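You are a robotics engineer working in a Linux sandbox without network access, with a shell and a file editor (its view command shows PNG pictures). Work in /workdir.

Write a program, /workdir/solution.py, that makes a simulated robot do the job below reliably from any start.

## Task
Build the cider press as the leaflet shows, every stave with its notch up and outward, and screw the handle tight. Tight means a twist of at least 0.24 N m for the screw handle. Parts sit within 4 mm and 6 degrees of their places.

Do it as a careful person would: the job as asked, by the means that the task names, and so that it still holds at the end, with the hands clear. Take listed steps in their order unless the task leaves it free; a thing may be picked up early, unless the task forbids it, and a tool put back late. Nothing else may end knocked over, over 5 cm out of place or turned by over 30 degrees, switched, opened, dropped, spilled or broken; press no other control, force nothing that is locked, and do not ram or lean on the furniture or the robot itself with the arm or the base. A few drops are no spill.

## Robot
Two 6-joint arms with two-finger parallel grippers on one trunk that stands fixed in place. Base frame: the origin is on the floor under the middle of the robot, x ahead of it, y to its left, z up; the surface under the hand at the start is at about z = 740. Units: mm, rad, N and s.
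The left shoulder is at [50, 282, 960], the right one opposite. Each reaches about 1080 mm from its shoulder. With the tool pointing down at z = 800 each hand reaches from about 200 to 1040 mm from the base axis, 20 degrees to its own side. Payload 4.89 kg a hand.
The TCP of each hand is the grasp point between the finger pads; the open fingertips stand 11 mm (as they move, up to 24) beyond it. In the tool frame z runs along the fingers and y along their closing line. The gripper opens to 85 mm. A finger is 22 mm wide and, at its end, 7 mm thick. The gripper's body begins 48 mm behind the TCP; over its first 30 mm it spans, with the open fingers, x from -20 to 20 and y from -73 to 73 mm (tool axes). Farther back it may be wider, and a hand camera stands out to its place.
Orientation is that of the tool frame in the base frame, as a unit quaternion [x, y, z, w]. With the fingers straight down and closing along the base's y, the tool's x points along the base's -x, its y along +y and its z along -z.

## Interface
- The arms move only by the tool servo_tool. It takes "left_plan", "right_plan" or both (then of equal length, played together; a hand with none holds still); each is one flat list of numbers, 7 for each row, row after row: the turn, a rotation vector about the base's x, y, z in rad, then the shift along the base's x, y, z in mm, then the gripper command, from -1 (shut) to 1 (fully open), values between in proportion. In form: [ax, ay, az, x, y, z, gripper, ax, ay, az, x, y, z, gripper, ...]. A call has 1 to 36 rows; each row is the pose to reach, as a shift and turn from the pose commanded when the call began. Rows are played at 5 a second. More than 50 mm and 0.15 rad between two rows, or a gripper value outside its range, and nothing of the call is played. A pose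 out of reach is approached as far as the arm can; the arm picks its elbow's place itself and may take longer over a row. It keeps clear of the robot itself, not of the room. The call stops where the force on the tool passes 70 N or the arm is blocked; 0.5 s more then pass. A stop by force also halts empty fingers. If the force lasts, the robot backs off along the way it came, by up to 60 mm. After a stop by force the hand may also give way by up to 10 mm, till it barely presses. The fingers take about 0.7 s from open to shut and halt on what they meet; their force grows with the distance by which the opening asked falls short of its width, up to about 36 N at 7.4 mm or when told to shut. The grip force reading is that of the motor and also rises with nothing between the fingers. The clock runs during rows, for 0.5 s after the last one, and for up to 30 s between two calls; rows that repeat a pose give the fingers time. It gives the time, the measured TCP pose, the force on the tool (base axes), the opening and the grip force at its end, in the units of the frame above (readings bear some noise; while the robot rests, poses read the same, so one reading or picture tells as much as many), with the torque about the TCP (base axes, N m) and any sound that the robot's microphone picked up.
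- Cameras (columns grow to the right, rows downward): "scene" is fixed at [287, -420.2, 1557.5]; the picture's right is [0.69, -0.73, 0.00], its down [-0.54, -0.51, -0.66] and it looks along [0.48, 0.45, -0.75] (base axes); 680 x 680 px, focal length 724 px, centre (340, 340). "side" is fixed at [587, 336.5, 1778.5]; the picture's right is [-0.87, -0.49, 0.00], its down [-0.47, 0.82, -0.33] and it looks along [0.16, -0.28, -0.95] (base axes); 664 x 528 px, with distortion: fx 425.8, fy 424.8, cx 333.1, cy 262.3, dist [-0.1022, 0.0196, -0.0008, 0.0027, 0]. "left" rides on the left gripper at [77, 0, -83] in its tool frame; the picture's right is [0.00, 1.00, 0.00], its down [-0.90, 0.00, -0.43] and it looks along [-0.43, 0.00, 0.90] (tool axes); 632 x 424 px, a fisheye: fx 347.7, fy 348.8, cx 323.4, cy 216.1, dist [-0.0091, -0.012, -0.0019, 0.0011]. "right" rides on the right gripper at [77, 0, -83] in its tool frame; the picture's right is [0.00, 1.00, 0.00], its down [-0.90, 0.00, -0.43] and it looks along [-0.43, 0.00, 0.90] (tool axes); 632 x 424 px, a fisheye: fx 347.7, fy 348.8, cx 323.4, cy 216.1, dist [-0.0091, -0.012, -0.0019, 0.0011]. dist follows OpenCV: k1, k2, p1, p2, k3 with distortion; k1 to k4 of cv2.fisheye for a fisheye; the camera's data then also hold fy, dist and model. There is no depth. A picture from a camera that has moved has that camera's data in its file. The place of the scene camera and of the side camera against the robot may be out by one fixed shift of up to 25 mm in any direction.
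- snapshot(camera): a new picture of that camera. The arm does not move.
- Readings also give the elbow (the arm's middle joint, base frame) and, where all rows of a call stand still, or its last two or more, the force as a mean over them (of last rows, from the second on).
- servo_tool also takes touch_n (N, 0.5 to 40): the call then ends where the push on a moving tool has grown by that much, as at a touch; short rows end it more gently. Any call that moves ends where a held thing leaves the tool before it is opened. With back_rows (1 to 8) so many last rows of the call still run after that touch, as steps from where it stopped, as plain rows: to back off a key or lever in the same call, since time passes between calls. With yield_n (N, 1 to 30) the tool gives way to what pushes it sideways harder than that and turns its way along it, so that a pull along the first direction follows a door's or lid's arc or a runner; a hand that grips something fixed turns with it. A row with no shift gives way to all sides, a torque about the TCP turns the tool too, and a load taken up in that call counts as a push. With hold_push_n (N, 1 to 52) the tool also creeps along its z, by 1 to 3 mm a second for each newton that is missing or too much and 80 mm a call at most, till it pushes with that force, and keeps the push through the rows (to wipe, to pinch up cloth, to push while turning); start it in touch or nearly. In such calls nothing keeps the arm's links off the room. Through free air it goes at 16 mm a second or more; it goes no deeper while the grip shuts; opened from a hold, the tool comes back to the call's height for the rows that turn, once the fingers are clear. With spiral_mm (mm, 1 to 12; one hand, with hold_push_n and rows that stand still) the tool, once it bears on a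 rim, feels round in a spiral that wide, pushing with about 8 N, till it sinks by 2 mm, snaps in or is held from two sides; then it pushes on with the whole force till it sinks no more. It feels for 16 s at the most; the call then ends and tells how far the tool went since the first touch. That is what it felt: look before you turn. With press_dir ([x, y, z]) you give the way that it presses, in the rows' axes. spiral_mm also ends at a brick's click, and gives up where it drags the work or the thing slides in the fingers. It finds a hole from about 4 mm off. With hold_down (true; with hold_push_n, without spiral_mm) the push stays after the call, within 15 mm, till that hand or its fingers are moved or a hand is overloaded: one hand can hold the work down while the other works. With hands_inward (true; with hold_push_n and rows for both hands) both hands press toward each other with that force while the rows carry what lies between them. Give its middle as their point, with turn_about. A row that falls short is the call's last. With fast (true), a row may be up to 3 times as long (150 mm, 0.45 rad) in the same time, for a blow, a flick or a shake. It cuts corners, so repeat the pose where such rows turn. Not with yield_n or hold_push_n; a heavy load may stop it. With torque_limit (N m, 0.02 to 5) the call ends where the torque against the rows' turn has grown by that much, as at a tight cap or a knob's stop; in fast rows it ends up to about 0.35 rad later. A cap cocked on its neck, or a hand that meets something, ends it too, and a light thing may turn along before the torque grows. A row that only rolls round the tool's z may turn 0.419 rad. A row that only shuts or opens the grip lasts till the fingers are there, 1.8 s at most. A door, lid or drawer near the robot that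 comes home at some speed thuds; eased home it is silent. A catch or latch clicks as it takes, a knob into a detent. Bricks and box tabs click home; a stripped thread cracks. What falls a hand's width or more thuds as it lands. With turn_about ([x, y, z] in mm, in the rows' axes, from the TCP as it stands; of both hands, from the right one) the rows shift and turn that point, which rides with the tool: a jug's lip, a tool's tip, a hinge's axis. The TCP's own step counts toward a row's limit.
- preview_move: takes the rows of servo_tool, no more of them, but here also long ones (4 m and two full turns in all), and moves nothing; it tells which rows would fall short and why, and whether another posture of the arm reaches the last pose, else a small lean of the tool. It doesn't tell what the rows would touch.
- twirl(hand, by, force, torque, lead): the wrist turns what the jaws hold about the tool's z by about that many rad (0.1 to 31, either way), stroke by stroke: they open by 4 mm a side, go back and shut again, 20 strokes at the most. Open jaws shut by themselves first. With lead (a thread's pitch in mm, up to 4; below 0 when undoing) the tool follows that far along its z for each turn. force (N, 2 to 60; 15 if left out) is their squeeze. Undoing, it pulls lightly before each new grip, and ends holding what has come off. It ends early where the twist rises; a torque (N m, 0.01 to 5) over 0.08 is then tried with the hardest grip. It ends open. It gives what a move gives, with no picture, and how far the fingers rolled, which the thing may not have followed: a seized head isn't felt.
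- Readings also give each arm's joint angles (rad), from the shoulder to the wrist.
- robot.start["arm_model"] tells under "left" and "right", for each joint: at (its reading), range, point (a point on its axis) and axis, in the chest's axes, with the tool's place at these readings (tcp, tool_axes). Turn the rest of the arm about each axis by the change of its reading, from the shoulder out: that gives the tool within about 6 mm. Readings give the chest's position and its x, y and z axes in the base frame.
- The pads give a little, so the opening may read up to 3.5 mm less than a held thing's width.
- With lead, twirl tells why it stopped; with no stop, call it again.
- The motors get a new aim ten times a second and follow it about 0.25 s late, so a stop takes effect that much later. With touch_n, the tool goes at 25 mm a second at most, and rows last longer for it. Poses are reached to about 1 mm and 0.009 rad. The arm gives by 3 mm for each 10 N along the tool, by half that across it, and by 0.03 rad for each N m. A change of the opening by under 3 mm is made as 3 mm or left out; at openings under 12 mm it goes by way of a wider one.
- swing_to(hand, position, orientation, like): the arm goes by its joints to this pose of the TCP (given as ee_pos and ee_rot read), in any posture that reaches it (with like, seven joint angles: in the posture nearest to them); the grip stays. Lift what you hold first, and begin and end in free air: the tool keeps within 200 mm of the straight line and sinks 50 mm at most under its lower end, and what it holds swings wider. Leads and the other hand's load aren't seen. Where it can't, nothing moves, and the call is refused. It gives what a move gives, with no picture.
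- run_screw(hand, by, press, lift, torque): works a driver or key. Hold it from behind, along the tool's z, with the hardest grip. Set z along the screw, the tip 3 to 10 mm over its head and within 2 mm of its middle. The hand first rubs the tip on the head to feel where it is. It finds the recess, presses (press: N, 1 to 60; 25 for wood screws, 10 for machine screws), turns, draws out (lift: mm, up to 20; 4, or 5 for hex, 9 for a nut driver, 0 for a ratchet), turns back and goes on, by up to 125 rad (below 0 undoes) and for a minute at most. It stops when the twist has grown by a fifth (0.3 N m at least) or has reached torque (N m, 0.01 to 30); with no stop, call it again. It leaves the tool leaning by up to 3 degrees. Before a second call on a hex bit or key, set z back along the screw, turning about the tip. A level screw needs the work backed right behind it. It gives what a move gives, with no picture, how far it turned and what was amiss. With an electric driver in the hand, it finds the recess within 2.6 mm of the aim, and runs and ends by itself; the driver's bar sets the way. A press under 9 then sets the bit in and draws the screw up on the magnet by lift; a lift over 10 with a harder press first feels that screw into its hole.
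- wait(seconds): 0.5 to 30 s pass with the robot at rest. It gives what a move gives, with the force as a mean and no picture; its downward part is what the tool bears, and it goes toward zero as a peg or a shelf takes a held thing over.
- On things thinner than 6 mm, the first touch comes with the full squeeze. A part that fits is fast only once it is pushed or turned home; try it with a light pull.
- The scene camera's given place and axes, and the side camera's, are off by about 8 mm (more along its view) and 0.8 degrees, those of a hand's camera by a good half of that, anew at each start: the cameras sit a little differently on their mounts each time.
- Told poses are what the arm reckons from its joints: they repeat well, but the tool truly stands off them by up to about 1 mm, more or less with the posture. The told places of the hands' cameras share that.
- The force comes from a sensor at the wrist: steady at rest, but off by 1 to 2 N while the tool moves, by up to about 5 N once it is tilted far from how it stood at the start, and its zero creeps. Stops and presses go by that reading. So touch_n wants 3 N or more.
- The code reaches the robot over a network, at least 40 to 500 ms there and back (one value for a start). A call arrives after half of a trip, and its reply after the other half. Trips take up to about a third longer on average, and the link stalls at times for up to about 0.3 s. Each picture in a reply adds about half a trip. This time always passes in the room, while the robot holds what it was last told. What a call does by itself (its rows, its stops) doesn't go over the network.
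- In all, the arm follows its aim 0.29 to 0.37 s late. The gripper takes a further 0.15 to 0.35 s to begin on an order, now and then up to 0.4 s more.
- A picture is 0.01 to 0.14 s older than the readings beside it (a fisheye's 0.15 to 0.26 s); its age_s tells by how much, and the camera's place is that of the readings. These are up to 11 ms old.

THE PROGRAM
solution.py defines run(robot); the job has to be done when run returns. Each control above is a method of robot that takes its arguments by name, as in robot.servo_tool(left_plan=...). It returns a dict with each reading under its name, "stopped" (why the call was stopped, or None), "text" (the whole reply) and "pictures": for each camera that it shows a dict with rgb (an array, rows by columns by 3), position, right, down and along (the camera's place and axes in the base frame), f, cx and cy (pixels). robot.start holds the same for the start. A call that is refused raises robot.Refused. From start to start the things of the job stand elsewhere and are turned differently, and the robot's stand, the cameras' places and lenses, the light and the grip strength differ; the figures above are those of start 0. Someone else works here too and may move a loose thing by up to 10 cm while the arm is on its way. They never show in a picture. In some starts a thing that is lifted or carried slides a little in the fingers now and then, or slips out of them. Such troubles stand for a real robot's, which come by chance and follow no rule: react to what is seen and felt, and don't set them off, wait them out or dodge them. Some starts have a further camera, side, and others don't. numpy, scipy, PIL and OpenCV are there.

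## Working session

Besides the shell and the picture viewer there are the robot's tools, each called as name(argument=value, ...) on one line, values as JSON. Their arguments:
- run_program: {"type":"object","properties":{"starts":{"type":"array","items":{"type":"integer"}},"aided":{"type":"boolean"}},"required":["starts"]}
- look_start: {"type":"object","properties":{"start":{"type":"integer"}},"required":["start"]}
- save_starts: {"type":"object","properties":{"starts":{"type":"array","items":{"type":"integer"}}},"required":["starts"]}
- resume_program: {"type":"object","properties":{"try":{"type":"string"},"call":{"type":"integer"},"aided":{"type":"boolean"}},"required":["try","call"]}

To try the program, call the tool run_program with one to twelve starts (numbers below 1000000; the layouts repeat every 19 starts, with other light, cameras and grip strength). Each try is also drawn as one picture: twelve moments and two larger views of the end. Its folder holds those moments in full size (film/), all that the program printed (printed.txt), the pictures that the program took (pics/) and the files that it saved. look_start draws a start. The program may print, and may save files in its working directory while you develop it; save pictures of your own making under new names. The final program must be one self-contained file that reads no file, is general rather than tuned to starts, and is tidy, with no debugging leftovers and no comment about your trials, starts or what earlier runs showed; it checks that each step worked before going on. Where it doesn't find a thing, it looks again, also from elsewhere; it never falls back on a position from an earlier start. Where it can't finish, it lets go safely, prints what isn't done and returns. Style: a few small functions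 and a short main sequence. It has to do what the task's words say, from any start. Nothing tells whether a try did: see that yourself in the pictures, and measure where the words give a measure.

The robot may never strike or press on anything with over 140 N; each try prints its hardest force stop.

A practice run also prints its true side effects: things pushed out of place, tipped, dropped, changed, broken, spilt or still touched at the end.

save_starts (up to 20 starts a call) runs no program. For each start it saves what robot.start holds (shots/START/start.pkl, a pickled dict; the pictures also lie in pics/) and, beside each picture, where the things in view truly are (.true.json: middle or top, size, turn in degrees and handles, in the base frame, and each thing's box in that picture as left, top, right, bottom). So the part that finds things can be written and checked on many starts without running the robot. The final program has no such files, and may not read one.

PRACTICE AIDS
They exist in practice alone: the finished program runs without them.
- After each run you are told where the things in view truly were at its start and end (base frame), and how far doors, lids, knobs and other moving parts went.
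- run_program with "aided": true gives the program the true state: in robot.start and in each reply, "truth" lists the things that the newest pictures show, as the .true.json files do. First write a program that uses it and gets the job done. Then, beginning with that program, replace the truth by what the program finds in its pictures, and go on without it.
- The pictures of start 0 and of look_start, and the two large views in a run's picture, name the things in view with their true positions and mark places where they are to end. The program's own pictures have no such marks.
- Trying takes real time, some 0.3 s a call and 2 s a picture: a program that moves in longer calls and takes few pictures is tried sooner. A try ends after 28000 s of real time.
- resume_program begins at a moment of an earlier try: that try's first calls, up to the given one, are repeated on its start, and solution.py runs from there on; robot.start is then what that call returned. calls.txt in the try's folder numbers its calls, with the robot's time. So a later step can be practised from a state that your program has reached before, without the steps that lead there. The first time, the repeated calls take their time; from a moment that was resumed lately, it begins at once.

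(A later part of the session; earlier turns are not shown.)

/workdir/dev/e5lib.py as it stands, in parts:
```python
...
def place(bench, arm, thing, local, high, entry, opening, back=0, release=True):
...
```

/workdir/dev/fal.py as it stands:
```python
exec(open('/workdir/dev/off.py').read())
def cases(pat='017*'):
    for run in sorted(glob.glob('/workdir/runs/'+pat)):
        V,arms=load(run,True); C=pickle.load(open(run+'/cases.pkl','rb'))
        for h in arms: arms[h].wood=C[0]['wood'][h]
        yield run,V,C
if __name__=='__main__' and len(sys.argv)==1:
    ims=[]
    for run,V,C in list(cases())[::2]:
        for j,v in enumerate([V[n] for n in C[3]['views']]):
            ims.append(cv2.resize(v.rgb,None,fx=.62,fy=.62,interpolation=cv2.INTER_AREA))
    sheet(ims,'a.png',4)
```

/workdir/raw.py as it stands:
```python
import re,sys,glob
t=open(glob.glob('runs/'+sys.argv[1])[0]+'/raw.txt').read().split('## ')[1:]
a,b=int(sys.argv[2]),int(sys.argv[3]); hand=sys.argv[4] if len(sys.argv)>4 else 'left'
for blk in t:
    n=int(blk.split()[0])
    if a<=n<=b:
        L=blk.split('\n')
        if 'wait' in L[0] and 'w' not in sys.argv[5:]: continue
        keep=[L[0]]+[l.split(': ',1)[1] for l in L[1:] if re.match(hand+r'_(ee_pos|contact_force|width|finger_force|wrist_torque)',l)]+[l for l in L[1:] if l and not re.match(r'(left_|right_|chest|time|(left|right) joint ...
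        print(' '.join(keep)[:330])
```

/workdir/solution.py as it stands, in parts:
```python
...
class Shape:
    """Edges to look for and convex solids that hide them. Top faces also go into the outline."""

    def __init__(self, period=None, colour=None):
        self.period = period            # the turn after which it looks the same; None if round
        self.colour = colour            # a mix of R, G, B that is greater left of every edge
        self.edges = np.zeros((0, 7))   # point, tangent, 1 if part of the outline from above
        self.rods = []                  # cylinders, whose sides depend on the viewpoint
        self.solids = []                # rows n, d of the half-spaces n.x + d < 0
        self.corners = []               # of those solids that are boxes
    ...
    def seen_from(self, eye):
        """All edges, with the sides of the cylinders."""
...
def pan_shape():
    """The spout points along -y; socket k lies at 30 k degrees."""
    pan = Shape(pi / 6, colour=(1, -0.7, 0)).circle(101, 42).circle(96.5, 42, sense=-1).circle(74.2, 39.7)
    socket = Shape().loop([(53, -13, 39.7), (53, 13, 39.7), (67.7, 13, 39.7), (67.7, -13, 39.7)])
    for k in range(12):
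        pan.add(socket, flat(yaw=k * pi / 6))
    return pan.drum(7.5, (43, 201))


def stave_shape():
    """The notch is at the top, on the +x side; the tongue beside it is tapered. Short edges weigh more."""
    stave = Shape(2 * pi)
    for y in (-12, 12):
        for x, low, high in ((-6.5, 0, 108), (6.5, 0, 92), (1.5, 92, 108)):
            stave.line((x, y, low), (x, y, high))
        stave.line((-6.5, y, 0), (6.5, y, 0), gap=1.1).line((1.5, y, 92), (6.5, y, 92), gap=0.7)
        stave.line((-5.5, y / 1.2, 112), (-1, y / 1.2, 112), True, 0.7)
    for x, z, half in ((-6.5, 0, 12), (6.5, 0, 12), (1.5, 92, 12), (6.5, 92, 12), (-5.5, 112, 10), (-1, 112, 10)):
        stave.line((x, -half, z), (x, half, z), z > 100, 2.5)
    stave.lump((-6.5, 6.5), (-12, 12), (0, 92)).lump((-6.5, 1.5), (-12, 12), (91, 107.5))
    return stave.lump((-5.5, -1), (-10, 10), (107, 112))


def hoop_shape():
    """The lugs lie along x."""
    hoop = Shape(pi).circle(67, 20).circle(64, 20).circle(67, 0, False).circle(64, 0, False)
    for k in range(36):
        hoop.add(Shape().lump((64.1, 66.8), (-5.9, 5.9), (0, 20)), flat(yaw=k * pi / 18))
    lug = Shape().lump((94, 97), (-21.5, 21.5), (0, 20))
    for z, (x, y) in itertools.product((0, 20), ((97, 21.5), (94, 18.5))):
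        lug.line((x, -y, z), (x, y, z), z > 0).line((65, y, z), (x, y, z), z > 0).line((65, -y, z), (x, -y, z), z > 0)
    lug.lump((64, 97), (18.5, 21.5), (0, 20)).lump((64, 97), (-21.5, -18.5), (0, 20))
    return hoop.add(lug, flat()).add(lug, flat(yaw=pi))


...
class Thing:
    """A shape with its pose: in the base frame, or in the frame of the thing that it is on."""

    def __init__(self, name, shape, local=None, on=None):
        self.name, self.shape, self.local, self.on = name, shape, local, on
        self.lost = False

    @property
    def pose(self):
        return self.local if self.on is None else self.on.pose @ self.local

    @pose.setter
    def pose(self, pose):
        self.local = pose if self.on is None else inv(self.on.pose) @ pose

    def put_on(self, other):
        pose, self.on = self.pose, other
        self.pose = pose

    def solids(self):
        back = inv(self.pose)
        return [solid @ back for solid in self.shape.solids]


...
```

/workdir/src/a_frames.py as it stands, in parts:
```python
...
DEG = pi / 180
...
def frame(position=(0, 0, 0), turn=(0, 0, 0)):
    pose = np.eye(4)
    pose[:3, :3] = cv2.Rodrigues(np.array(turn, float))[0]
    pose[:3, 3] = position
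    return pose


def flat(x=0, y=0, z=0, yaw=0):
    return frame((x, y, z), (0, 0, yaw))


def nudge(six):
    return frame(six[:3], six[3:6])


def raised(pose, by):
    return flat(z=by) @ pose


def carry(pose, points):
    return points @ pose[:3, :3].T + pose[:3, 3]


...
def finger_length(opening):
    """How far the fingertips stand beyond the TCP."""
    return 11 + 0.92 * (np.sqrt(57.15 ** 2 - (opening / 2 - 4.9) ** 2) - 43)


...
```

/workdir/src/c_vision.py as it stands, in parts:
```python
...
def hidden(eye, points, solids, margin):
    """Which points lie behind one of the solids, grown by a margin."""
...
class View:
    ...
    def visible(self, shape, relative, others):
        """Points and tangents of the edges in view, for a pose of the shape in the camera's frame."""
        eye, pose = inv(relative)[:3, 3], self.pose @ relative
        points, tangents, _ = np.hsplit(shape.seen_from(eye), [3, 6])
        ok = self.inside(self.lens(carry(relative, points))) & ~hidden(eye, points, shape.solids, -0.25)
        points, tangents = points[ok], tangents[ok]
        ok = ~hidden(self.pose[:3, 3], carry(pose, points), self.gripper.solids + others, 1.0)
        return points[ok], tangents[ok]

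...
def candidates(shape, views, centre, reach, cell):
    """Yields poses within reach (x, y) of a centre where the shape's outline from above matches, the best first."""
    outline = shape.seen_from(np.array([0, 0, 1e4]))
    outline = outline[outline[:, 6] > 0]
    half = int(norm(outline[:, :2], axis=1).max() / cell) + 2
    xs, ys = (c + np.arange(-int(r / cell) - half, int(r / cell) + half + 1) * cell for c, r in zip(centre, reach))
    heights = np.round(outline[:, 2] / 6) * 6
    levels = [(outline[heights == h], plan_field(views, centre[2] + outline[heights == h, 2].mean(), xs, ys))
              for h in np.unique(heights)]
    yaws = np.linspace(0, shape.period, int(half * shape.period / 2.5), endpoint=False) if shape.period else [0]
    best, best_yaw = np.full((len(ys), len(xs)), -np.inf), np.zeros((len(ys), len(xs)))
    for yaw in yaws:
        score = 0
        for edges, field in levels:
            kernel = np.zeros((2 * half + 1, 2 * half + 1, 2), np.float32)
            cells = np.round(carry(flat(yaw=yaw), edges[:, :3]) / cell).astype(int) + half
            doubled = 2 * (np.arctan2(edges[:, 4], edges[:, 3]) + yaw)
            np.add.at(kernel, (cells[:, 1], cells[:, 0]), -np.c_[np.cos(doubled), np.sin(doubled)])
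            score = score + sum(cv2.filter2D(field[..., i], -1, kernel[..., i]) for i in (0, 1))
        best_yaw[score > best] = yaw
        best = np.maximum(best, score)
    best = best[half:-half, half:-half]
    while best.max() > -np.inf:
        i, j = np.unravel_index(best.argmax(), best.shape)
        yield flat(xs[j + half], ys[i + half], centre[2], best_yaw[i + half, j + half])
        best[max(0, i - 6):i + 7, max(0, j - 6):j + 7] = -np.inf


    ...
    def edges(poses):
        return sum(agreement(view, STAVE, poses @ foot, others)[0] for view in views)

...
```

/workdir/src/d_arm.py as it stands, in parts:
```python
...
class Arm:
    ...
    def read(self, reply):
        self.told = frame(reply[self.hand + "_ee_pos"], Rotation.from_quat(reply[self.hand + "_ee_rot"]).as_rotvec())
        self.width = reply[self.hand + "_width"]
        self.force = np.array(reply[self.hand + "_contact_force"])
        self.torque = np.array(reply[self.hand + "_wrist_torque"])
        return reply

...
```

```bash
cd /workdir && cat dev/dbg.py dev/show.py dev/off.py lg.sh dev/e10.py dev/mkres.py; ls dev; ls runs/019_start47 | head -30
```

```text
# ================= development only
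import re as _re, pickle as _pk, time as _tm
_LOG=[]; _NOTES=[]; _ARMS={}; _TXT=[]; _CALLS=[0]
def _fmt(a):
    if isinstance(a,np.ndarray) and a.shape==(4,4): return '[%s|%s]'%(' '.join('%.1f'%x for x in a[:3,3]),' '.join('%.1f'%x for x in turn_of(a)/DEG))
    if isinstance(a,np.ndarray): return '('+' '.join('%.2f'%x for x in a.ravel())+')'
    if isinstance(a,(float,np.floating)): return '%.2f'%a
    return _re.sub(r'stopped in row (\d+).*tool got',r'STOP\1',str(a))
def log(*a):
    _TXT.append('%d: '%_CALLS[0]+' '.join(map(_fmt,a)))
def note(view,bench,thing):
    _NOTES.append((view.n,thing.name,thing.pose.copy(),[(t.name,t.pose.copy()) for t in bench.things if t is not thing and t.local is not None]))
def _look2(self):
    self.read(self.robot.wait(seconds=0.5)); r=self.robot.snapshot(camera=self.hand); pic=r["pictures"][self.hand]
    v=View(pic,self); v.n=len(_LOG); _ARMS[self.hand]=self
    _LOG.append(dict(pic=pic,hand=self.hand,tool=self.pose.copy(),told=self.told.copy(),width=self.width,truth=r.get('truth'),call=_CALLS[0]))
    return v
Arm.look=_look2
class _Count:
    def __init__(s,r): s._r=r; s.start=r.start; s.Refused=r.Refused
    def __getattr__(s,k):
        f=getattr(s._r,k)
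        def g(**kw):
            _CALLS[0]+=1
            r=f(**kw)
            if k!='snapshot': _RAW.append((_CALLS[0],k,{a:b for a,b in kw.items() if 'plan' not in a},r.get('text')))
            return r
        return g
_RAW=[]
def inject(arm,part,grip):
    h=globals().get('INJECT',lambda p,g:None)(part,grip)
    if h:
        log('INJECTED DROP',np.array(h)); side=frame(part.pose[:3,:3]@[h[1],h[2],0]); arm.move(raised(arm.pose,h[0]),side@raised(arm.pose,h[0]),step=8); arm.opening=grip.width+5; arm.play([raised(arm.pose,z) for z in (1,2,3,4,5)]); arm.play([raised(arm.pose,z) for z in (10,20,30)]); arm.grip(0)
        raise Failed('injected drop')
_run=run
def run(robot):
    try: _run(_Count(robot))
    finally:
        if _LOG: _LOG[-1].update(mounts={h:a.mount for h,a in _ARMS.items()},offsets={h:a.offset for h,a in _ARMS.items()})
        _pk.dump(_LOG,open('views.pkl','wb')); _pk.dump(_NOTES,open('notes.pkl','wb'))
        open('log.txt','w').write('\n'.join(_TXT)+'\n'); open('raw.txt','w').write('\n'.join('## %d %s %s\n%s'%r for r in _RAW))
"""show.py run out cols scale n...  : overlays the last fit of views"""
exec(open('/workdir/dev/off.py').read())
SH={'pan':PAN,'rack':RACK,'stave':STAVE,'hoop':HOOP,'plate':PLATE,'block':BLOCK,'handle':HANDLE,'washer':WASHER}
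def show(run,ns,out='a.png',cols=3,scale=1.,crop=None,plain=False):
    V,arms=load(run,True); N=pickle.load(open(run+'/notes.pkl','rb')); ims=[]
    for n in ns:
        v=V[n]; im=cv2.resize(v.rgb,None,fx=scale,fy=scale,interpolation=cv2.INTER_CUBIC).copy()
        for k,(m,name,pose,rest) in enumerate([x for x in N if x[0]==n and not plain]):
            sh=SH[name]; others=[s@inv(p) for nm,p in rest for s in SH[nm].solids]
            p,t=v.visible(sh,inv(v.pose)@pose,others)
            for q in (v.pixels(carry(pose,p))+.5)*scale-.5 if len(p) else []: cv2.circle(im,(int(round(q[0])),int(round(q[1]))),1 if scale>1.9 else 0,[(0,255,0),(0,255,255),(255,0,255)][k%3],-1)
        if crop: x0,y0,x1,y1=[int(c*scale) for c in crop]; im=im[y0:y1,x0:x1].copy()
        cv2.putText(im,str(n),(4,16),0,.6,(255,255,0),2); ims.append(im)
    sheet(ims,out,cols)
if __name__=='__main__':
    a=sys.argv[1:]; crop=None; plain=False
    if 'plain' in a: a.remove('plain'); plain=True
    for x in list(a):
        if ',' in x: crop=tuple(map(int,x.split(','))); a.remove(x)
    show(glob.glob('runs/'+a[0])[0],[int(x) for x in a[3:]],'a.png',int(a[1]),float(a[2]),crop,plain)
"""offline helpers: load src + logged views"""
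import sys,pickle,glob,time
import numpy as np,cv2
src=''.join(open(f).read() for f in sorted(glob.glob('/workdir/src/[a-y]_*.py')))
src=src.replace('def run(robot)','def run_(robot)')
exec(compile(src,'src','exec'),globals())
sys.path.insert(0,'/workdir')
from mont import mont
np.set_printoptions(precision=2,suppress=True,linewidth=160)
class FA:
    def __init__(s,hand): s.hand=hand; s.mount=np.eye(4); s.offset=np.eye(4); s.side=1 if hand=='left' else -1
def load(folder,use_mount=False):
    L=pickle.load(open(folder+'/views.pkl','rb')); arms={h:FA(h) for h in('left','right')}; V=[]
    for i,e in enumerate(L):
        A=arms[e['hand']]; A.pose=e['tool']; A.told=e.get('told'); A.width=e['width']
        if A.told is None:
            p=e['pic']; A.told=frame(p['position'],Rotation.from_matrix(np.c_[p['right'],p['down'],p['along']]).as_rotvec())
        if use_mount: A.mount=L[-1]['mounts'][e['hand']]; A.offset=L[-1]['offsets'][e['hand']]
        v=View(e['pic'],A); v.rgb=e['pic']['rgb']; v.n=i; v.tool=e['tool']; v.truth=e.get('truth'); v.entry=e; V.append(v)
    return V,arms
def overlay(v,items,scale=2,others=(),crop=None):
    im=cv2.resize(v.rgb,None,fx=scale,fy=scale,interpolation=cv2.INTER_CUBIC).copy()
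    allp=[]
    for k,(sh,pose) in enumerate(items):
        p,t=v.visible(sh,inv(v.pose)@pose,list(others))
        if not len(p): continue
        px=(v.pixels(carry(pose,p))+.5)*scale-.5; allp.append(px)
        for q in px: cv2.circle(im,(int(round(q[0])),int(round(q[1]))),1 if scale>1.9 else 0,[(0,255,0),(0,255,255),(255,0,255)][k%3],-1)
    if crop and allp:
        a=np.vstack(allp); c=(a.min(0)+a.max(0))/2
        im=cv2.getRectSubPix(im,crop,(float(c[0]),float(c[1])))
    elif crop: im=cv2.resize(im,crop)
    return im
def sheet(ims,out,cols):
    h=max(i.shape[0] for i in ims); w=max(i.shape[1] for i in ims); rows=-(-len(ims)//cols)
    S=np.zeros((rows*h,cols*w,3),np.uint8)
    for k,i in enumerate(ims): S[k//cols*h:k//cols*h+i.shape[0],k%cols*w:k%cols*w+i.shape[1]]=i
    cv2.imwrite('/workdir/v/'+out,S[...,::-1])
#!/bin/bash
# condensed log
for d in /workdir/runs/$1*; do echo "--- $(basename $d)"; tail -n +11 $d/log.txt | grep -E "${2:-==|TROUBLE|MISS|find|spot|set down|sits|INJ|SLID|TURNED}" | cut -c1-${3:-170}; done
def run(robot):
    bench = Bench(robot); bench.set_up(); pan = bench.pan
    rng = np.random.default_rng(int(abs(pan.pose[0, 3]) * 10))
    global INJECT
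    INJECT = lambda p, g: (rng.uniform(25, 90), rng.choice([-1, 1]) * rng.uniform(5, 22), rng.uniform(-10, 10)) if not hasattr(p, 'dropped') and not setattr(p, 'dropped', 1) else None
    sockets = [Seat(pan, flat(yaw=k * pi / 6) @ flat(60.5, 0, 24), 16, 125) for k in range(12)]
    try:
        for k in range(3): install(bench, "stave", sockets[k:])
    except Failed as t: print('GAVE UP', t)
    for a in bench.arms: bench.park(a)
"""mkres.py run viewno main.py : builds a solution that restores the bench as of a view"""
import sys,pickle,glob,numpy as np,subprocess
run=glob.glob('/workdir/runs/'+sys.argv[1])[0]; n=int(sys.argv[2])
L=pickle.load(open(run+'/views.pkl','rb')); N=[x for x in pickle.load(open(run+'/notes.pkl','rb')) if x[0]<=n][-1]
things=[(N[1],N[2].tolist())]+[(a,b.tolist()) for a,b in N[3]]
st=dict(mounts={h:m.tolist() for h,m in L[-1]['mounts'].items()},offsets={h:m.tolist() for h,m in L[-1]['offsets'].items()},things=things)
open('/tmp/res.py','w').write('_ST=%r\n'%st+'''
def restore(robot):
    start=robot.start
    start.setdefault("arm_model",{"left":{"point":[[60,420,0]]},"right":{"point":[[60,-420,0]]}})
    start.update(robot.wait(seconds=0.5)); pics={}
    for h in ("left","right"): pics.update(robot.snapshot(camera=h)["pictures"])
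    start["pictures"]=pics
    bench=Bench(robot)
    for a in bench.arms: a.mount=np.array(_ST["mounts"][a.hand]); a.offset=np.array(_ST["offsets"][a.hand]); a.opening=a.width
    SH=dict(LOOSE,pan=PAN,rack=RACK,stave=STAVE)
    for nm,p in _ST["things"]:
        t=bench.pan if nm=="pan" else Thing(nm,SH[nm]); t.local=np.array(p); bench.things.append(t)
    for t in bench.things:
        if t.name in("pan","rack"): continue
        if norm((t.pose-bench.pan.pose)[:2,3])<70 and t.pose[2,3]<935 and t.pose[2,3]>755: t.put_on(bench.pan)
        elif t.name=="stave":
            for r in bench.things:
                if r.name=="rack" and abs((inv(r.pose)@t.pose)[0,3])<5 and abs((inv(r.pose)@t.pose)[1,3])<110 and t.pose[2,3]<755: t.put_on(r)
    return bench
''')
subprocess.run(['/workdir/mk.sh','/tmp/res.py',sys.argv[3]])
print('view',n,'call',L[n]['call'])
base0.py
cal.pkl
cal.py
col.py
dbg.py
det.py
e1.py
e10.py
e2.py
e3.py
e4.py
e5.py
e5lib.py
e6.py
e7.py
e8.py
e9.py
fal.py
fal2.py
fal3.py
fal4.py
fit1.pkl
fit1.py
fit2.pkl
fit2.py
fit3.py
fit4.py
fs.py
mkres.py
off.py
prev.py
reach.py
show.py
trk.py
trk2.py
vt.py
calls.txt
film
film.png
log.txt
notes.pkl
pics
printed.txt
raw.txt
solution.py
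views.pkl
```

```bash
cd /workdir && ./lg.sh runs/019_start47 '==|TROUB|find|shut|held' 170 | tail -70
```

```text
--- 019_start47*tail: cannot open '/workdir/runs/runs/019_start47*/log.txt' for reading: No such file or directory
```

```bash
cd /workdir && ./lg.sh 019_start47 '==|TROUB|find|shut|down' 170 | tail -90 | head -70; python3 dev/show.py 019_start47 2 1.5 plain 111 112 113 114
```

```text
270: shut 8.10 (-2.30 1.10 1.50)
285: == stave 7 left 60.05 direct [900.7 404.2 748.6|0.0 -0.0 155.7] [-2.5 5.4 120.1|116.4 116.4 -20.5]
292: down [-0.0 0.1 -0.3|0.1 -0.3 -0.1] (-1.80 1.00 -0.30)
293: shut 8.10 (-1.90 0.90 -0.10)
309: == stave 8 left 66.30 direct [917.0 438.9 747.9|0.0 -0.0 155.5] [-2.5 5.4 120.1|116.4 116.4 -20.5]
316: down [0.5 -0.5 -0.3|-0.2 -0.1 0.0] (-2.10 0.70 0.10)
317: shut 8.10 (-1.80 0.30 0.00)
334: == stave 9 left 66.03 direct [885.7 370.2 747.6|0.0 -0.0 155.6] [-2.5 5.4 120.1|116.4 116.4 -20.5]
341: down [0.1 -0.6 0.6|0.1 -0.2 0.2] (-1.50 0.50 0.10)
342: shut 8.10 (-1.80 0.40 0.00)
357: == stave 10 right 60.37 direct [829.9 -93.7 748.0|-0.0 -0.0 -177.2] [-2.5 6.4 118.3|110.4 110.4 -29.6]
365: down [0.5 -0.5 0.2|-0.2 0.1 -0.1] (-1.00 -1.40 0.80)
366: shut 8.10 (-0.50 -1.50 2.40)
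383: == stave 11 right 64.60 direct [834.7 -167.8 748.1|-0.0 -0.0 -176.5] [-2.5 5.4 120.1|116.4 116.4 -20.5]
390: down [-0.0 -0.2 -0.0|-0.3 0.0 0.2] (-0.80 -1.60 0.90)
391: shut 8.10 (-0.60 -1.60 0.90)
407: == hoop 11 left 60.88 direct [647.8 447.7 740.4|0.0 0.0 -91.6] [80.5 -0.0 31.9|-127.3 127.3 0.0]
415: down [0.1 0.6 -0.1|-0.3 -0.1 -0.1] (-0.60 -0.30 0.80)
416: shut 34.10 (-0.60 -0.60 0.30)
433: == block 11 right 53.45 direct [718.9 -296.6 738.8|-0.0 -0.0 56.1] [-9.1 0.0 29.6|0.0 155.0 0.0]
441: down [-0.5 0.4 0.4|-0.4 -0.2 -0.0] (0.60 -2.00 0.90)
442: shut 43.90 (0.40 -1.90 0.50)
458: == washer 11 left 61.12 direct [644.7 125.4 739.9|-0.0 0.0 -15.0] [-3.6 0.0 26.6|0.0 160.0 0.0]
466: down [0.3 -0.4 0.1|-0.2 0.0 0.1] (-0.20 0.30 -0.10)
467: shut 40.00 (-0.40 -0.10 0.20)
468: TROUBLE the left arm was stopped: stopped in row 5 (left hand): the held thing left the tool; the commanded pose is now the measured one
482: find washer [645.0 124.9 739.9|-0.0 0.0 -0.0] 0.87 392 (0.70 0.19 0.19 0.15)
482: == washer 11 left 61.12 direct [645.0 124.9 739.9|-0.0 0.0 -15.0] [-3.6 0.0 26.6|0.0 160.0 0.0]
489: down [-0.4 -0.1 -0.3|-0.2 0.3 -0.3] (-0.10 0.10 0.00)
490: shut 40.00 (-0.20 0.30 -0.10)
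503: == handle 11 left 8.43 direct [588.6 -157.7 739.3|-0.0 0.0 -69.4] [-0.0 0.0 45.0|0.0 180.0 0.0]
510: down [0.0 0.4 0.6|0.3 0.0 0.3] (-0.40 -0.20 0.60)
511: shut 32.00 (-1.20 -0.20 0.90)
513: TROUBLE the left arm was stopped: stopped in row 6 (left hand): the held thing left the tool; the commanded pose is now the measured one
528: find handle [641.8 -141.0 741.2|0.0 -0.0 107.6] 0.43 559 (0.37 0.25 0.24 0.22)
548: find handle [642.7 -139.3 739.9|0.0 0.0 101.1] 0.42 699 (0.37 0.26 0.25 0.22)
560: find handle [639.7 -141.7 741.9|0.0 -0.0 107.4] 0.33 559 (0.28 0.25 0.23 0.21)
580: find handle [644.7 -140.9 737.4|0.0 0.0 107.4] 0.44 690 (0.38 0.22 0.17 0.16)
580: TROUBLE the handle is not to be found
592: find handle [641.8 -141.2 740.0|0.0 -0.0 107.8] 0.41 558 (0.35 0.24 0.23 0.22)
612: find handle [643.4 -140.2 739.3|0.0 0.0 101.8] 0.42 778 (0.37 0.22 0.21 0.20)
624: find handle [641.8 -141.3 741.4|0.0 -0.0 107.8] 0.42 559 (0.36 0.25 0.24 0.22)
644: find handle [644.4 -141.7 737.5|0.0 0.0 107.0] 0.43 689 (0.38 0.26 0.24 0.23)
644: TROUBLE the handle is not to be found
656: find handle [641.9 -141.4 741.4|0.0 -0.0 107.5] 0.40 559 (0.34 0.27 0.25 0.24)
676: find handle [642.6 -139.5 740.3|0.0 0.0 100.5] 0.42 710 (0.37 0.23 0.21 0.20)
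688: find handle [641.9 -141.1 740.5|0.0 -0.0 107.6] 0.37 558 (0.31 0.23 0.23 0.22)
708: find handle [645.0 -140.6 738.1|0.0 -0.0 107.4] 0.46 690 (0.40 0.24 0.22 0.19)
708: TROUBLE the handle is not to be found
720: find handle [641.6 -141.3 741.6|0.0 -0.0 107.8] 0.42 558 (0.36 0.25 0.22 0.22)
740: find handle [644.7 -139.5 738.7|0.0 0.0 103.0] 0.39 783 (0.34 0.27 0.23 0.21)
752: find handle [641.5 -141.6 741.3|0.0 -0.0 107.6] 0.41 559 (0.35 0.28 0.24 0.24)
772: find handle [643.3 -140.5 739.1|0.0 0.0 103.5] 0.39 690 (0.34 0.23 0.22 0.22)
772: TROUBLE the handle is not to be found
784: find handle [641.8 -141.1 740.3|-0.0 -0.0 107.5] 0.38 559 (0.32 0.25 0.24 0.24)
804: find handle [642.7 -139.7 739.7|0.0 0.0 102.2] 0.42 704 (0.37 0.26 0.23 0.23)
816: find handle [641.8 -141.1 741.2|0.0 -0.0 107.4] 0.40 559 (0.34 0.25 0.23 0.23)
836: find handle [645.1 -141.4 736.9|0.0 -0.0 107.4] 0.45 688 (0.39 0.26 0.22 0.14)
836: TROUBLE the handle is not to be found
848: find handle [641.8 -141.3 741.0|0.0 -0.0 107.7] 0.40 559 (0.34 0.27 0.25 0.23)
868: find handle [642.8 -139.7 739.6|0.0 0.0 101.8] 0.42 778 (0.37 0.30 0.26 0.23)
880: find handle [641.2 -141.2 741.9|-0.0 -0.0 108.1] 0.41 558 (0.35 0.26 0.22 0.21)
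900: find handle [642.3 -139.8 739.4|0.0 -0.0 102.8] 0.38 691 (0.33 0.25 0.25 0.24)
900: TROUBLE the handle is not to be found
912: find handle [641.7 -141.1 741.6|-0.0 -0.0 107.8] 0.42 559 (0.36 0.24 0.22 0.22)
932: find handle [642.9 -139.9 739.0|0.0 0.0 103.2] 0.39 700 (0.34 0.25 0.24 0.24)
944: find handle [641.6 -141.4 741.3|0.0 -0.0 107.5] 0.42 559 (0.35 0.22 0.22 0.21)
964: find handle [643.0 -140.5 739.4|0.0 0.0 103.0] 0.37 687 (0.32 0.25 0.23 0.23)
964: TROUBLE the handle is not to be found
976: find handle [640.1 -141.7 741.4|-0.0 -0.0 106.6] 0.35 558 (0.30 0.29 0.23 0.22)
```

View /workdir/v/a.png

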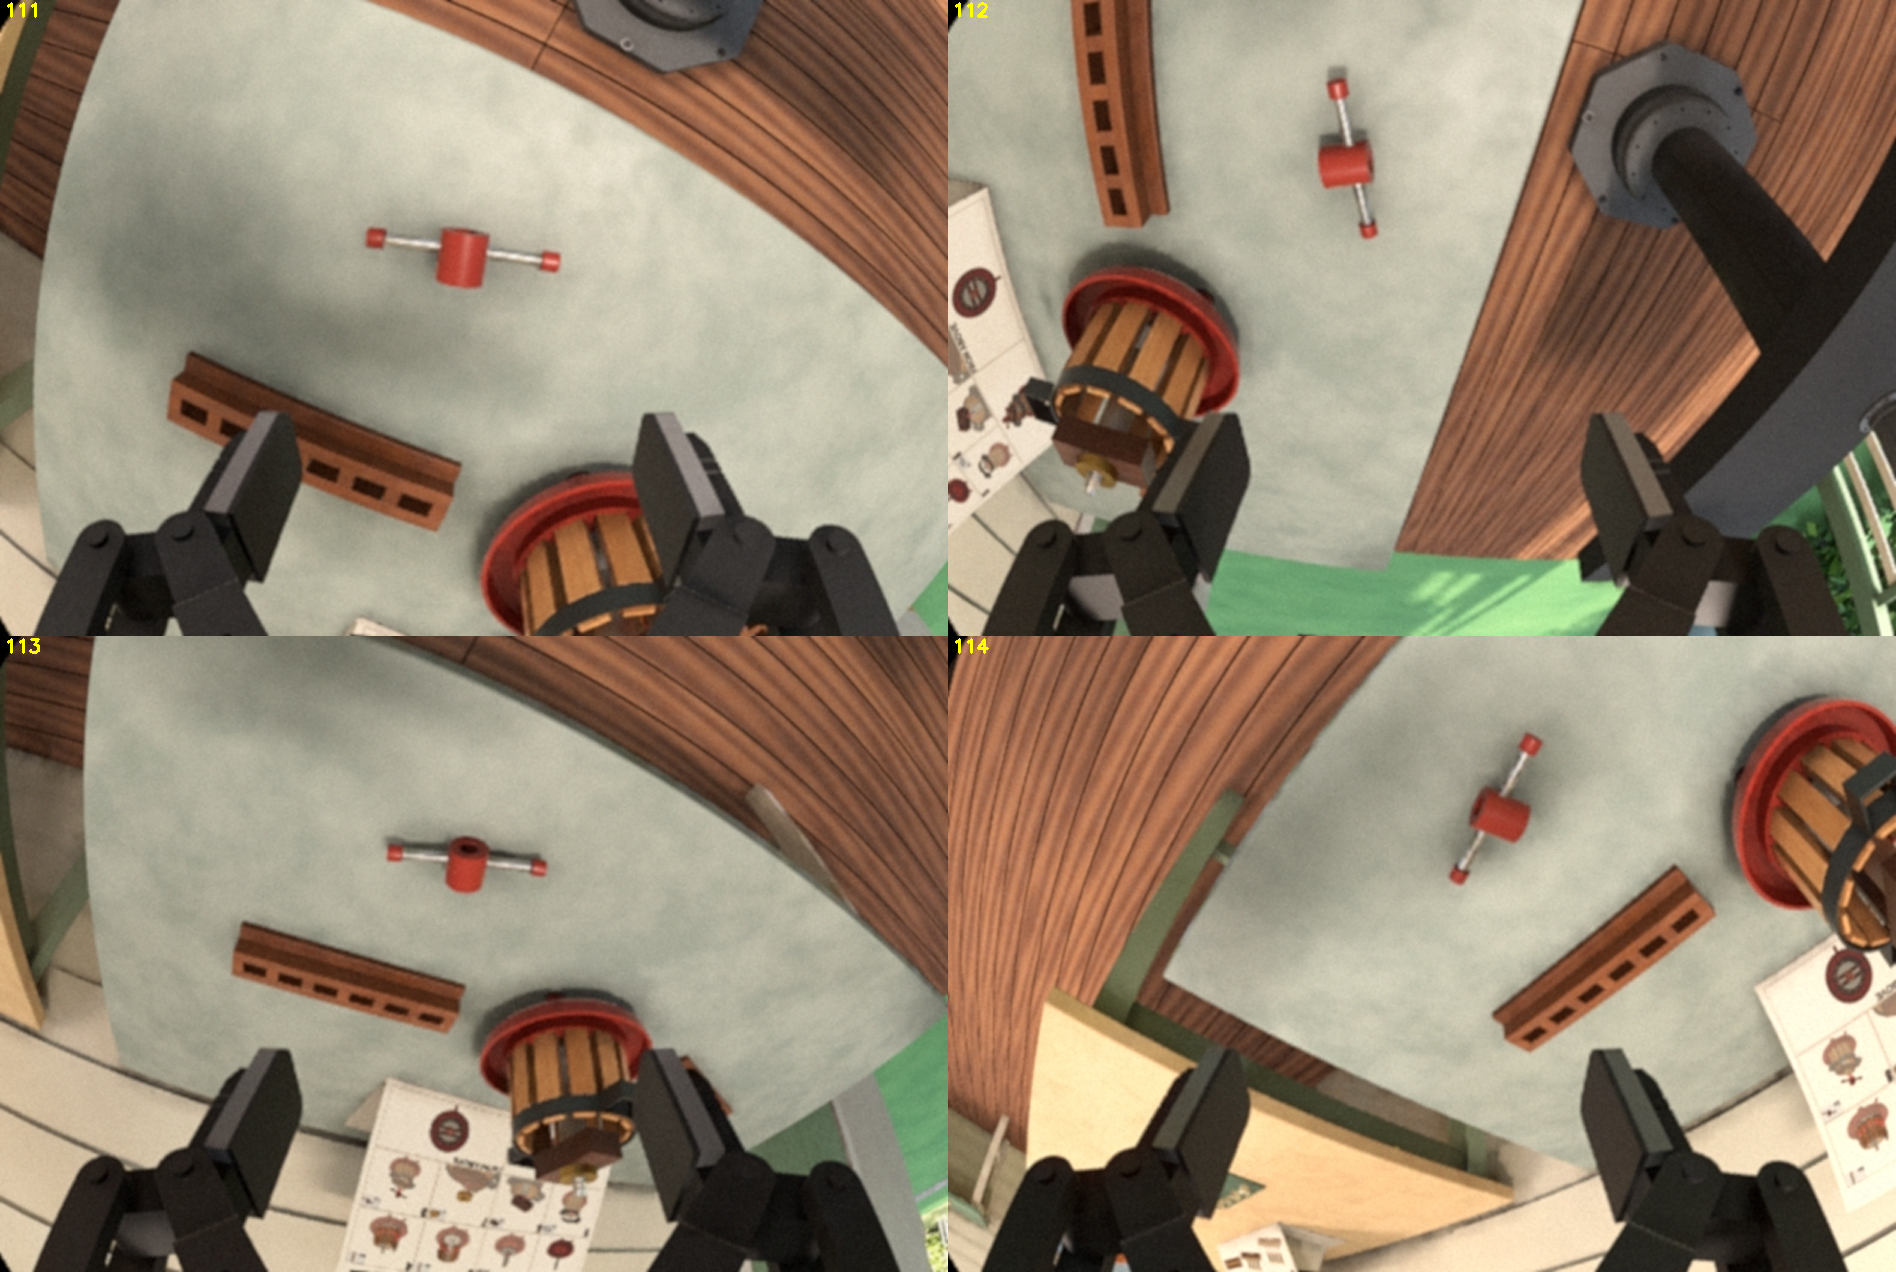

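```bash
cd /workdir && for d in runs/0*; do [ -f $d/log.txt ] || continue; n=$(grep -c '==' $d/log.txt); grep -E '==|left the tool|SLID|slipped' $d/log.txt | awk -v d=$(basename $d) '/==/{p=$3" "$4} /left the tool/{match($0,/row [0-9]+/); s=s" "p":"substr($0,RSTART,RLENGTH)";"} /slipped/{s=s" "p":slipped;"} /SLID/{s=s" "p":slid;"} END{print d, s}' | sed "s/\$/ [$n picks]/"; done
```

```text
006_start1  [12 picks]
007_start1  [17 picks]
007_start2  [17 picks]
007_start3  [17 picks]
008_start3  [0 picks]
009_start3  [2 picks]
010_start3  [0 picks]
011_start3  [6 picks]
012_start21  stave 0:slid; stave 11:slid; stave 11:slid; stave 11:slid; stave 11:slid; [17 picks]
012_start22  stave 11:slid; washer 11:slid; handle 11:slid; [17 picks]
014_start23  stave 4:row 5; [6 picks]
014_start24  [2 picks]
014_start25  stave 9:slid; stave 9:slid; washer 11:row 6; [18 picks]
014_start26  [18 picks]
015_start26  [0 picks]
016_start28  [0 picks]
016_start32  [0 picks]
016_start38  [0 picks]
016_start39  [0 picks]
017_start29  [0 picks]
017_start30  [0 picks]
017_start32  [0 picks]
017_start33  [0 picks]
017_start35  [0 picks]
017_start38  [0 picks]
018_start33  [11 picks]
018_start38  [10 picks]
019_start47  plate 11:row 5; hoop 11:slid; washer 11:row 5; handle 11:row 6; [21 picks]
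019_start48  [17 picks]
019_start50  [17 picks]
019_start57  stave 8:slid; stave 9:row 15; hoop 11:slid; block 11:row 6; [23 picks]
```

```bash
cd /workdir && python3 raw.py 019_start47 511 514 left; grep -n -B12 -A6 'fingers missed' runs/019_start47/log.txt | cut -c1-200
```

```text
511 servo_tool {} [589.4, -157.6, 783.5] [-1.2, -0.2, 0.9] [0.03, -0.04, 0.0] 32.0 29.7
512 servo_tool {} [589.7, -158.3, 819.1] [-0.6, 0.0, -2.2] [0.0, -0.06, -0.01] 32.0 30.2
513 servo_tool {} [589.2, -158.1, 922.8] [-0.5, 0.1, -0.2] [0.0, -0.04, -0.02] 0.0 22.6 stopped in row 6 (left hand): the held thing left the tool; the commanded pose is now the measured one
124-210: lower None -0.37 (0.70 -0.90 3.90) (0.09 0.22 0.08)
125-211: lower None -0.47 (0.40 -1.30 8.00) (0.08 0.30 0.09)
126-215:   see pan 48 [-0.1 -0.1 -0.0|0.0 -0.0 -0.3] 0.89 269
127-215:   see stave 48 [0.5 -0.0 0.3|0.4 -0.4 0.1] 0.74 86
128-215: sits stave [0.5 0.2 0.3|0.4 -0.4 0.4]
129-215: == stave 5 right 48.06 direct [838.8 -284.1 748.0|-0.0 -0.0 -177.2] [-2.5 -6.4 118.3|-110.4 110.4 29.6]
130-218:   see rack 49 [-0.1 -0.8 -0.0|-0.0 -0.0 0.0] 0.93 46
131-218:   see stave 49 [-0.3 0.5 0.8|0.0 -0.0 -0.1] 0.89 119
132-221:   see rack 50 [-0.3 0.1 0.1|0.0 -0.0 -0.0] 0.85 48
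133-221:   see stave 50 [0.2 0.6 0.4|0.0 -0.0 -0.1] 0.77 116
134-222: down [0.2 -0.7 0.3|-0.0 -0.3 0.2] (0.00 1.70 -1.00)
135-223: shut 12.70 (-1.10 1.40 -1.10)
136:224: TROUBLE the fingers missed the stave
137-237: find stave [840.3 -283.1 749.9|-0.4 -0.4 -177.6] 0.78 491 (0.65 0.56 0.56 0.49)
138-237: == stave 5 right 48.06 direct [840.3 -283.1 749.9|-0.4 -0.4 -177.6] [-2.5 -6.4 118.3|-110.4 110.4 29.6]
139-240:   see stave 55 [-0.1 0.3 -0.2|-0.0 -0.0 -0.6] 0.89 122
140-243:   see stave 56 [-0.0 0.5 0.2|-0.0 -0.0 -0.2] 0.85 120
141-244: down [-0.9 -0.3 0.4|-0.0 -0.3 0.2] (-0.50 1.20 -0.80)
142-245: shut 8.10 (-0.40 1.70 0.40)
```

```bash
cd /workdir && rm -rf src_old && cp -r src src_old && cat > src/b_shapes.py <<'EOF'
# ---------------------------------------------------------------- models of the parts

class Shape:
    """Edges to look for and convex solids that hide them."""

    def __init__(self, period=None, colour=None):
        self.period = period            # the turn after which it looks the same; None if round
        self.colour = colour            # a mix of R, G, B that is greater left of every edge
        self.edges = np.zeros((0, 6))   # point and tangent
        self.rods = []                  # cylinders, whose sides depend on the viewpoint
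        self.solids = []                # rows n, d of the half-spaces n.x + d < 0
        self.corners = []               # of those solids that are boxes
        self.rests = [flat()]           # the poses in which it can lie on the table, upright first

    def line(self, a, b, gap=4.0):
        a, b = np.array(a, float), np.array(b, float)
        count = max(2, int(norm(b - a) / gap))
        points = a + (b - a) * ((np.arange(count) + 1) / (count + 1))[:, None]
        self.edges = np.vstack([self.edges, np.hstack([points, np.tile((b - a) / norm(b - a), (count, 1))])])
        return self

    def loop(self, corners, gap=4.0):
        for a, b in zip(corners, np.roll(corners, -1, axis=0)):
            self.line(a, b, gap)
        return self

    def circle(self, radius, z, sense=1):
        a = np.linspace(0, 2 * pi, int(np.clip(2.4 * radius, 24, 120)), endpoint=False)
        cos, sin = np.cos(a), np.sin(a)
        rows = np.c_[radius * cos, radius * sin, 0 * a + z, -sense * sin, sense * cos, 0 * a]
        self.edges = np.vstack([self.edges, rows])
        return self

    def lump(self, xs, ys, zs):
        normals = np.kron(np.eye(3), [[-1], [1]])
        self.solids.append(np.c_[normals, [xs[0], -xs[1], ys[0], -ys[1], zs[0], -zs[1]]])
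        self.corners.append(np.array(list(itertools.product(xs, ys, zs))))
        return self

    def box(self, xs, ys, zs, gap=4.0):
        corners = [(xs[i], ys[j]) for i, j in ((0, 0), (1, 0), (1, 1), (0, 1))]
        for z in zs:
            self.loop([(*c, z) for c in corners], gap)
        for c in corners:
            self.line((*c, zs[0]), (*c, zs[1]), gap)
        return self.lump(xs, ys, zs)

    def drum(self, radius, zs):
        a = np.arange(20) * pi / 10
        sides = np.c_[np.cos(a), np.sin(a), 0 * a, 0 * a - 0.985 * radius]
        self.solids.append(np.vstack([sides, [0, 0, -1, zs[0]], [0, 0, 1, -zs[1]]]))
        return self

    def rod(self, a, b, radius):
        self.rods.append((np.array(a, float), np.array(b, float), radius))
        return self

    def cylinder(self, radius, zs):
        return self.rod((0, 0, zs[0]), (0, 0, zs[1]), radius).circle(radius, zs[0]).circle(radius, zs[1]).drum(radius, zs)

    def add(self, other, pose):
        moved = np.c_[carry(pose, other.edges[:, :3]), other.edges[:, 3:] @ pose[:3, :3].T]
        self.edges = np.vstack([self.edges, moved])
        self.rods += [(carry(pose, a), carry(pose, b), radius) for a, b, radius in other.rods]
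        self.solids += [solid @ inv(pose) for solid in other.solids]
        self.corners += [carry(pose, corners) for corners in other.corners]
        return self

    def falls(self, *turns):
        """Adds the rests into which these turns bring it, with its middle over the origin."""
        for turn in turns:
            pose = turn @ frame(-self.middle)
            self.rests.append(raised(pose, -self.lowest(pose)))
        return self

    @property
    def middle(self):
        return (self.edges[:, :3].min(axis=0) + self.edges[:, :3].max(axis=0)) / 2

    def lowest(self, pose):
        return carry(pose, self.edges[:, :3])[:, 2].min()

    def sides(self, eye):
        """The sides of the cylinders as seen from a place."""
        sides = Shape()
        for a, b, radius in self.rods:
            axis = (b - a) / norm(b - a)
            out = eye - a - (eye - a) @ axis * axis
            if norm(out) > 3 * radius:
                cos = radius / norm(out)
                for sin in np.sqrt(1 - cos ** 2) * np.array([1, -1]):
                    off = (cos * out + sin * np.cross(axis, out)) * cos
                    sides.line(a + off, b + off)
        return sides.edges


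def pan_shape():
    """The spout points along -y; socket k lies at 30 k degrees."""
    pan = Shape(pi / 6, colour=(1, -0.7, 0)).circle(101, 42).circle(96.5, 42, sense=-1).circle(74.2, 39.7)
    socket = Shape().loop([(53, -13, 39.7), (53, 13, 39.7), (67.7, 13, 39.7), (67.7, -13, 39.7)])
    for k in range(12):
        pan.add(socket, flat(yaw=k * pi / 6))
    return pan.drum(7.5, (43, 201))


def stave_shape():
    """The notch is at the top, on the +x side; the tongue beside it is tapered. Short edges weigh more."""
    stave = Shape(2 * pi)
    for y in (-12, 12):
        for x, low, high in ((-6.5, 0, 108), (6.5, 0, 92), (1.5, 92, 108)):
            stave.line((x, y, low), (x, y, high))
        stave.line((-6.5, y, 0), (6.5, y, 0), 1.1).line((1.5, y, 92), (6.5, y, 92), 0.7)
        stave.line((-5.5, y / 1.2, 112), (-1, y / 1.2, 112), 0.7)
    for x, z, half in ((-6.5, 0, 12), (6.5, 0, 12), (1.5, 92, 12), (6.5, 92, 12), (-5.5, 112, 10), (-1, 112, 10)):
        stave.line((x, -half, z), (x, half, z), 2.5)
    stave.lump((-6.5, 6.5), (-12, 12), (0, 92)).lump((-6.5, 1.5), (-12, 12), (91, 107.5))
    stave.lump((-5.5, -1), (-10, 10), (107, 112))
    return stave.falls(*[tilt(y=-90) @ flat(yaw=k * pi / 2) for k in range(4)])


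def hoop_shape():
    """The lugs lie along x."""
    hoop = Shape(pi).circle(67, 20).circle(64, 20).circle(67, 0).circle(64, 0)
    for k in range(36):
        hoop.add(Shape().lump((64.1, 66.8), (-5.9, 5.9), (0, 20)), flat(yaw=k * pi / 18))
    lug = Shape().lump((94, 97), (-21.5, 21.5), (0, 20))
    for z, (x, y) in itertools.product((0, 20), ((97, 21.5), (94, 18.5))):
        lug.line((x, -y, z), (x, y, z)).line((65, y, z), (x, y, z)).line((65, -y, z), (x, -y, z))
    lug.lump((64, 97), (18.5, 21.5), (0, 20)).lump((64, 97), (-21.5, -18.5), (0, 20))
    return hoop.add(lug, flat()).add(lug, flat(yaw=pi))


def handle_shape():
    """The bar lies along x, somewhat below the hub's middle."""
    handle = Shape(pi).cylinder(16, (0, 34)).circle(7, 34).circle(7, 0)
    arm = Shape().rod((18, 0, 14), (54, 0, 14), 4).rod((54, 0, 14), (65, 0, 14), 6)
    arm.lump((16, 65), (-2.8, 2.8), (11.2, 16.8))
    return handle.add(arm, flat()).add(arm, flat(yaw=pi)).falls(tilt(x=90), tilt(x=180))


def gripper_shape(opening):
    hand = Shape().lump((-20, 20), (-75, 75), (-80, -48))
    tip, gap = finger_length(opening), opening / 2
    for side in (1, -1):
        hand.lump((-11, 11), sorted((side * gap, side * (gap + 13))), (tip - 38, tip))
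        hand.lump((-20, 20), sorted((side * gap, side * 75)), (-50, tip - 40))
    return hand


PAN = pan_shape()
SPOUT = Shape(2 * pi, PAN.colour).line((-5.5, -103, 29), (-5.5, -125, 29), 2).line((5.5, -125, 29), (5.5, -103, 29), 2)
STAVE = stave_shape()
RACK = Shape(pi).box((-35, 35), (-120, 120), (0, 10), 7).box((-19.5, 19.5), (-120, 120), (10, 30), 7)
PLATE = Shape().cylinder(51.5, (0, 8)).cylinder(15, (8, 104)).circle(7.3, 104).falls(tilt(y=110.8))
HOOP = hoop_shape()
BLOCK = Shape(pi).box((-45, 45), (-22, 22), (0, 28)).circle(7.5, 27.5).circle(7.5, 0.5).falls(tilt(x=90), tilt(y=-90))
WASHER = Shape().cylinder(20, (0, 10)).circle(8.2, 10)
HANDLE = handle_shape()


class Thing:
    """A shape with its pose: in the base frame, or in the frame of the thing that it is on."""

    def __init__(self, name, shape, local=None, on=None):
        self.name, self.shape, self.local, self.on = name, shape, local, on
        self.lost = False

    @property
    def pose(self):
        return self.local if self.on is None else self.on.pose @ self.local

    @pose.setter
    def pose(self, pose):
        self.local = pose if self.on is None else inv(self.on.pose) @ pose

    def put_on(self, other):
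        pose, self.on = self.pose, other
        self.pose = pose

    def solids(self):
        back = inv(self.pose)
        return [solid @ back for solid in self.shape.solids]


EOF
python3 - <<'EOF'
import re
def sub(f,a,b):
    s=open(f).read(); assert s.count(a)==1,(f,a,s.count(a)); open(f,'w').write(s.replace(a,b))
sub('src/a_frames.py','''def nudge(six):''','''def tilt(x=0, y=0):
    """A turn about a level axis, in degrees."""
    return frame(turn=(x * DEG, y * DEG, 0))


def nudge(six):''')
f='src/c_vision.py'
sub(f,'points, tangents, _ = np.hsplit(shape.seen_from(eye), [3, 6])','points, tangents = np.hsplit(np.vstack([shape.edges, shape.sides(eye)]), 2)')
sub(f,'''    outline = shape.seen_from(np.array([0, 0, 1e4]))
    outline = outline[outline[:, 6] > 0]
''','''    above = np.array([0, 0, 1e5])
    tops = ~hidden(above, shape.edges[:, :3] + (0, 0, 2), shape.solids, 1.0)
    outline = np.vstack([shape.edges[tops], shape.sides(above)])
''')
EOF
grep -n "LYING\|seen_from" src/* dev/*.py | cut -c1-150; sed -n 1,40p dev/fal4.py
```

```text
src/f_job.py:17:    for (k, lying), (x, heading, lean, detour) in itertools.product(enumerate(LYING), slanted + others):
src/f_job.py:92:    rests = [flat()] + (LYING if part.name == "stave" else [])
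exec(open('/workdir/dev/fal.py').read().replace("__main__","x"))
SH={'pan':PAN,'rack':RACK,'stave':STAVE,'hoop':HOOP,'plate':PLATE,'block':BLOCK,'handle':HANDLE,'washer':WASHER}
def log(*a): pass
def note(*a): pass
def mk(run,call,place,mid,zdir,xdir):
    V,arms=LOADED.setdefault(run,load('/workdir/runs/'+run,True)); N=pickle.load(open('/workdir/runs/'+run+'/notes.pkl','rb'))
    st=[p for a,p in N[-1][3] if a=='stave']; N0=[x for x in N if x[1]=='rack'][6]
    for h in arms: arms[h].wood=stave_tint([v for v in V[:6] if v.arm.hand==h],[p for a,p in N0[3] if a=='stave'])
    n=[v.n for v in V if v.entry['call']==call][0]
    rest=[x for x in N if x[0]<=n and x[1]=='stave'][-1][3]
    return dict(name=run[-2:]+'/%d'%call,views=V[n-3:n+1],rest=rest,place=np.array(place,float),mid=np.array(mid),z=np.array(zdir),x=np.array(xdir))
LOADED={}
def dr(a): return (np.cos(a*DEG),np.sin(a*DEG),0)
def tr(rv,p): P=frame(p,np.array(rv)*DEG); return carry(P,np.array([0,0,56.])),P[:3,2],P[:3,0]
up=(0,0,1)
CASES=[mk('018_start33',c,(726,424),(726,424,826),up,dr(156)) for c in (71,103,135,167)]
CASES+=[mk('018_start38',72,(840,-210),(845.6,-216.6,826),up,dr(180))]+[mk('018_start38',c,(680,375),(679.3,373.4,796),up,dr(-151)) for c in (194,226)]+[mk('018_start38',c,(680,375),(679.4,374.4,796),up,dr(180)) for c in (348,380)]
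CASES+=[mk('018_start38',124,(835,255),*tr((110,-45.6,68.4),(842.7,269.1,781.8))),mk('018_start38',159,(680,375),*tr((-70.7,-67.7,-67.7),(678.9,320,746.9))),
  mk('018_start38',277,(830,-330),*tr((-112.8,-36.4,-72),(856.8,-343.4,777.9))),mk('018_start38',313,(680,375),*tr((-91.8,-51,-88.7),(651.2,323.8,747.1)))]
def test(finder):
    for c in CASES:
        known=[p for a,p in c['rest'] if a=='stave']; others=[s@inv(p) for a,p in c['rest'] for s in SH[a].solids]; t0=time.time()
        fits=finder(c['views'],known,c['place'],others); m=np.array([merit(f) for f in fits]); pose=fits[m.argmax()][0]
        ang=lambda a,b: np.arccos(np.clip(a@b,-1,1))/DEG
        bad=[x for x,f in zip(m,fits) if ang(f[0][:3,2],c['z'])>20 or ang(f[0][:3,0],c['x'])>40]
        print(c['name'],(carry(pose,np.array([0,0,56.]))-c['mid']).round(1),'tilt %.1f roll %.1f'%(ang(pose[:3,2],c['z']),ang(pose[:3,0],c['x'])),'%.2f wrong %.2f'%(m.max(),max(bad+[0])),'%.1fs'%(time.time()-t0))
def f0(views,known,place,others):
    return [refine(STAVE,p,views,(2,2,2,.03,.03,.05),others,p@flat(z=56)) for p in stave_candidates(views,known,others,place,(170,170))]
def f1(views,known,place,others):
    rng=np.random.default_rng(0); out=[]
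    for p in stave_candidates(views,known,place,(170,170)):
        P=np.array([p@flat(z=56)])
        for size in np.geomspace(2.5,.4,6):
            steps=size*rng.normal(size=(400,6))*(1,1,1.5,.015,.015,.1); D=np.tile(np.eye(4),(400,1,1)); D[:,:3,:3]=Rotation.from_rotvec(steps[:,3:]).as_matrix(); D[:,:3,3]=steps[:,:3]
            Q=np.resize(P,(400,4,4))@D; Q[200]=P[0]
            sc=sum(agreement(v,STAVE,Q@flat(z=-56),others)[0] for v in views); P=Q[np.argsort(-sc)[:20]]
        out.append(refine(STAVE,P[0]@flat(z=-56),views,(2,2,2,.03,.03,.05),others,P[0]))
    return out
def f2(views,known,place,others):
    return [refine(STAVE,p@flat(0,0,z,a),views,(2,2,2,.03,.03,.05),others,p@flat(z=56)) for p in stave_candidates(views,known,place,(170,170)) for z in (-4,0,4) for a in (-.2,0,.2)]
```

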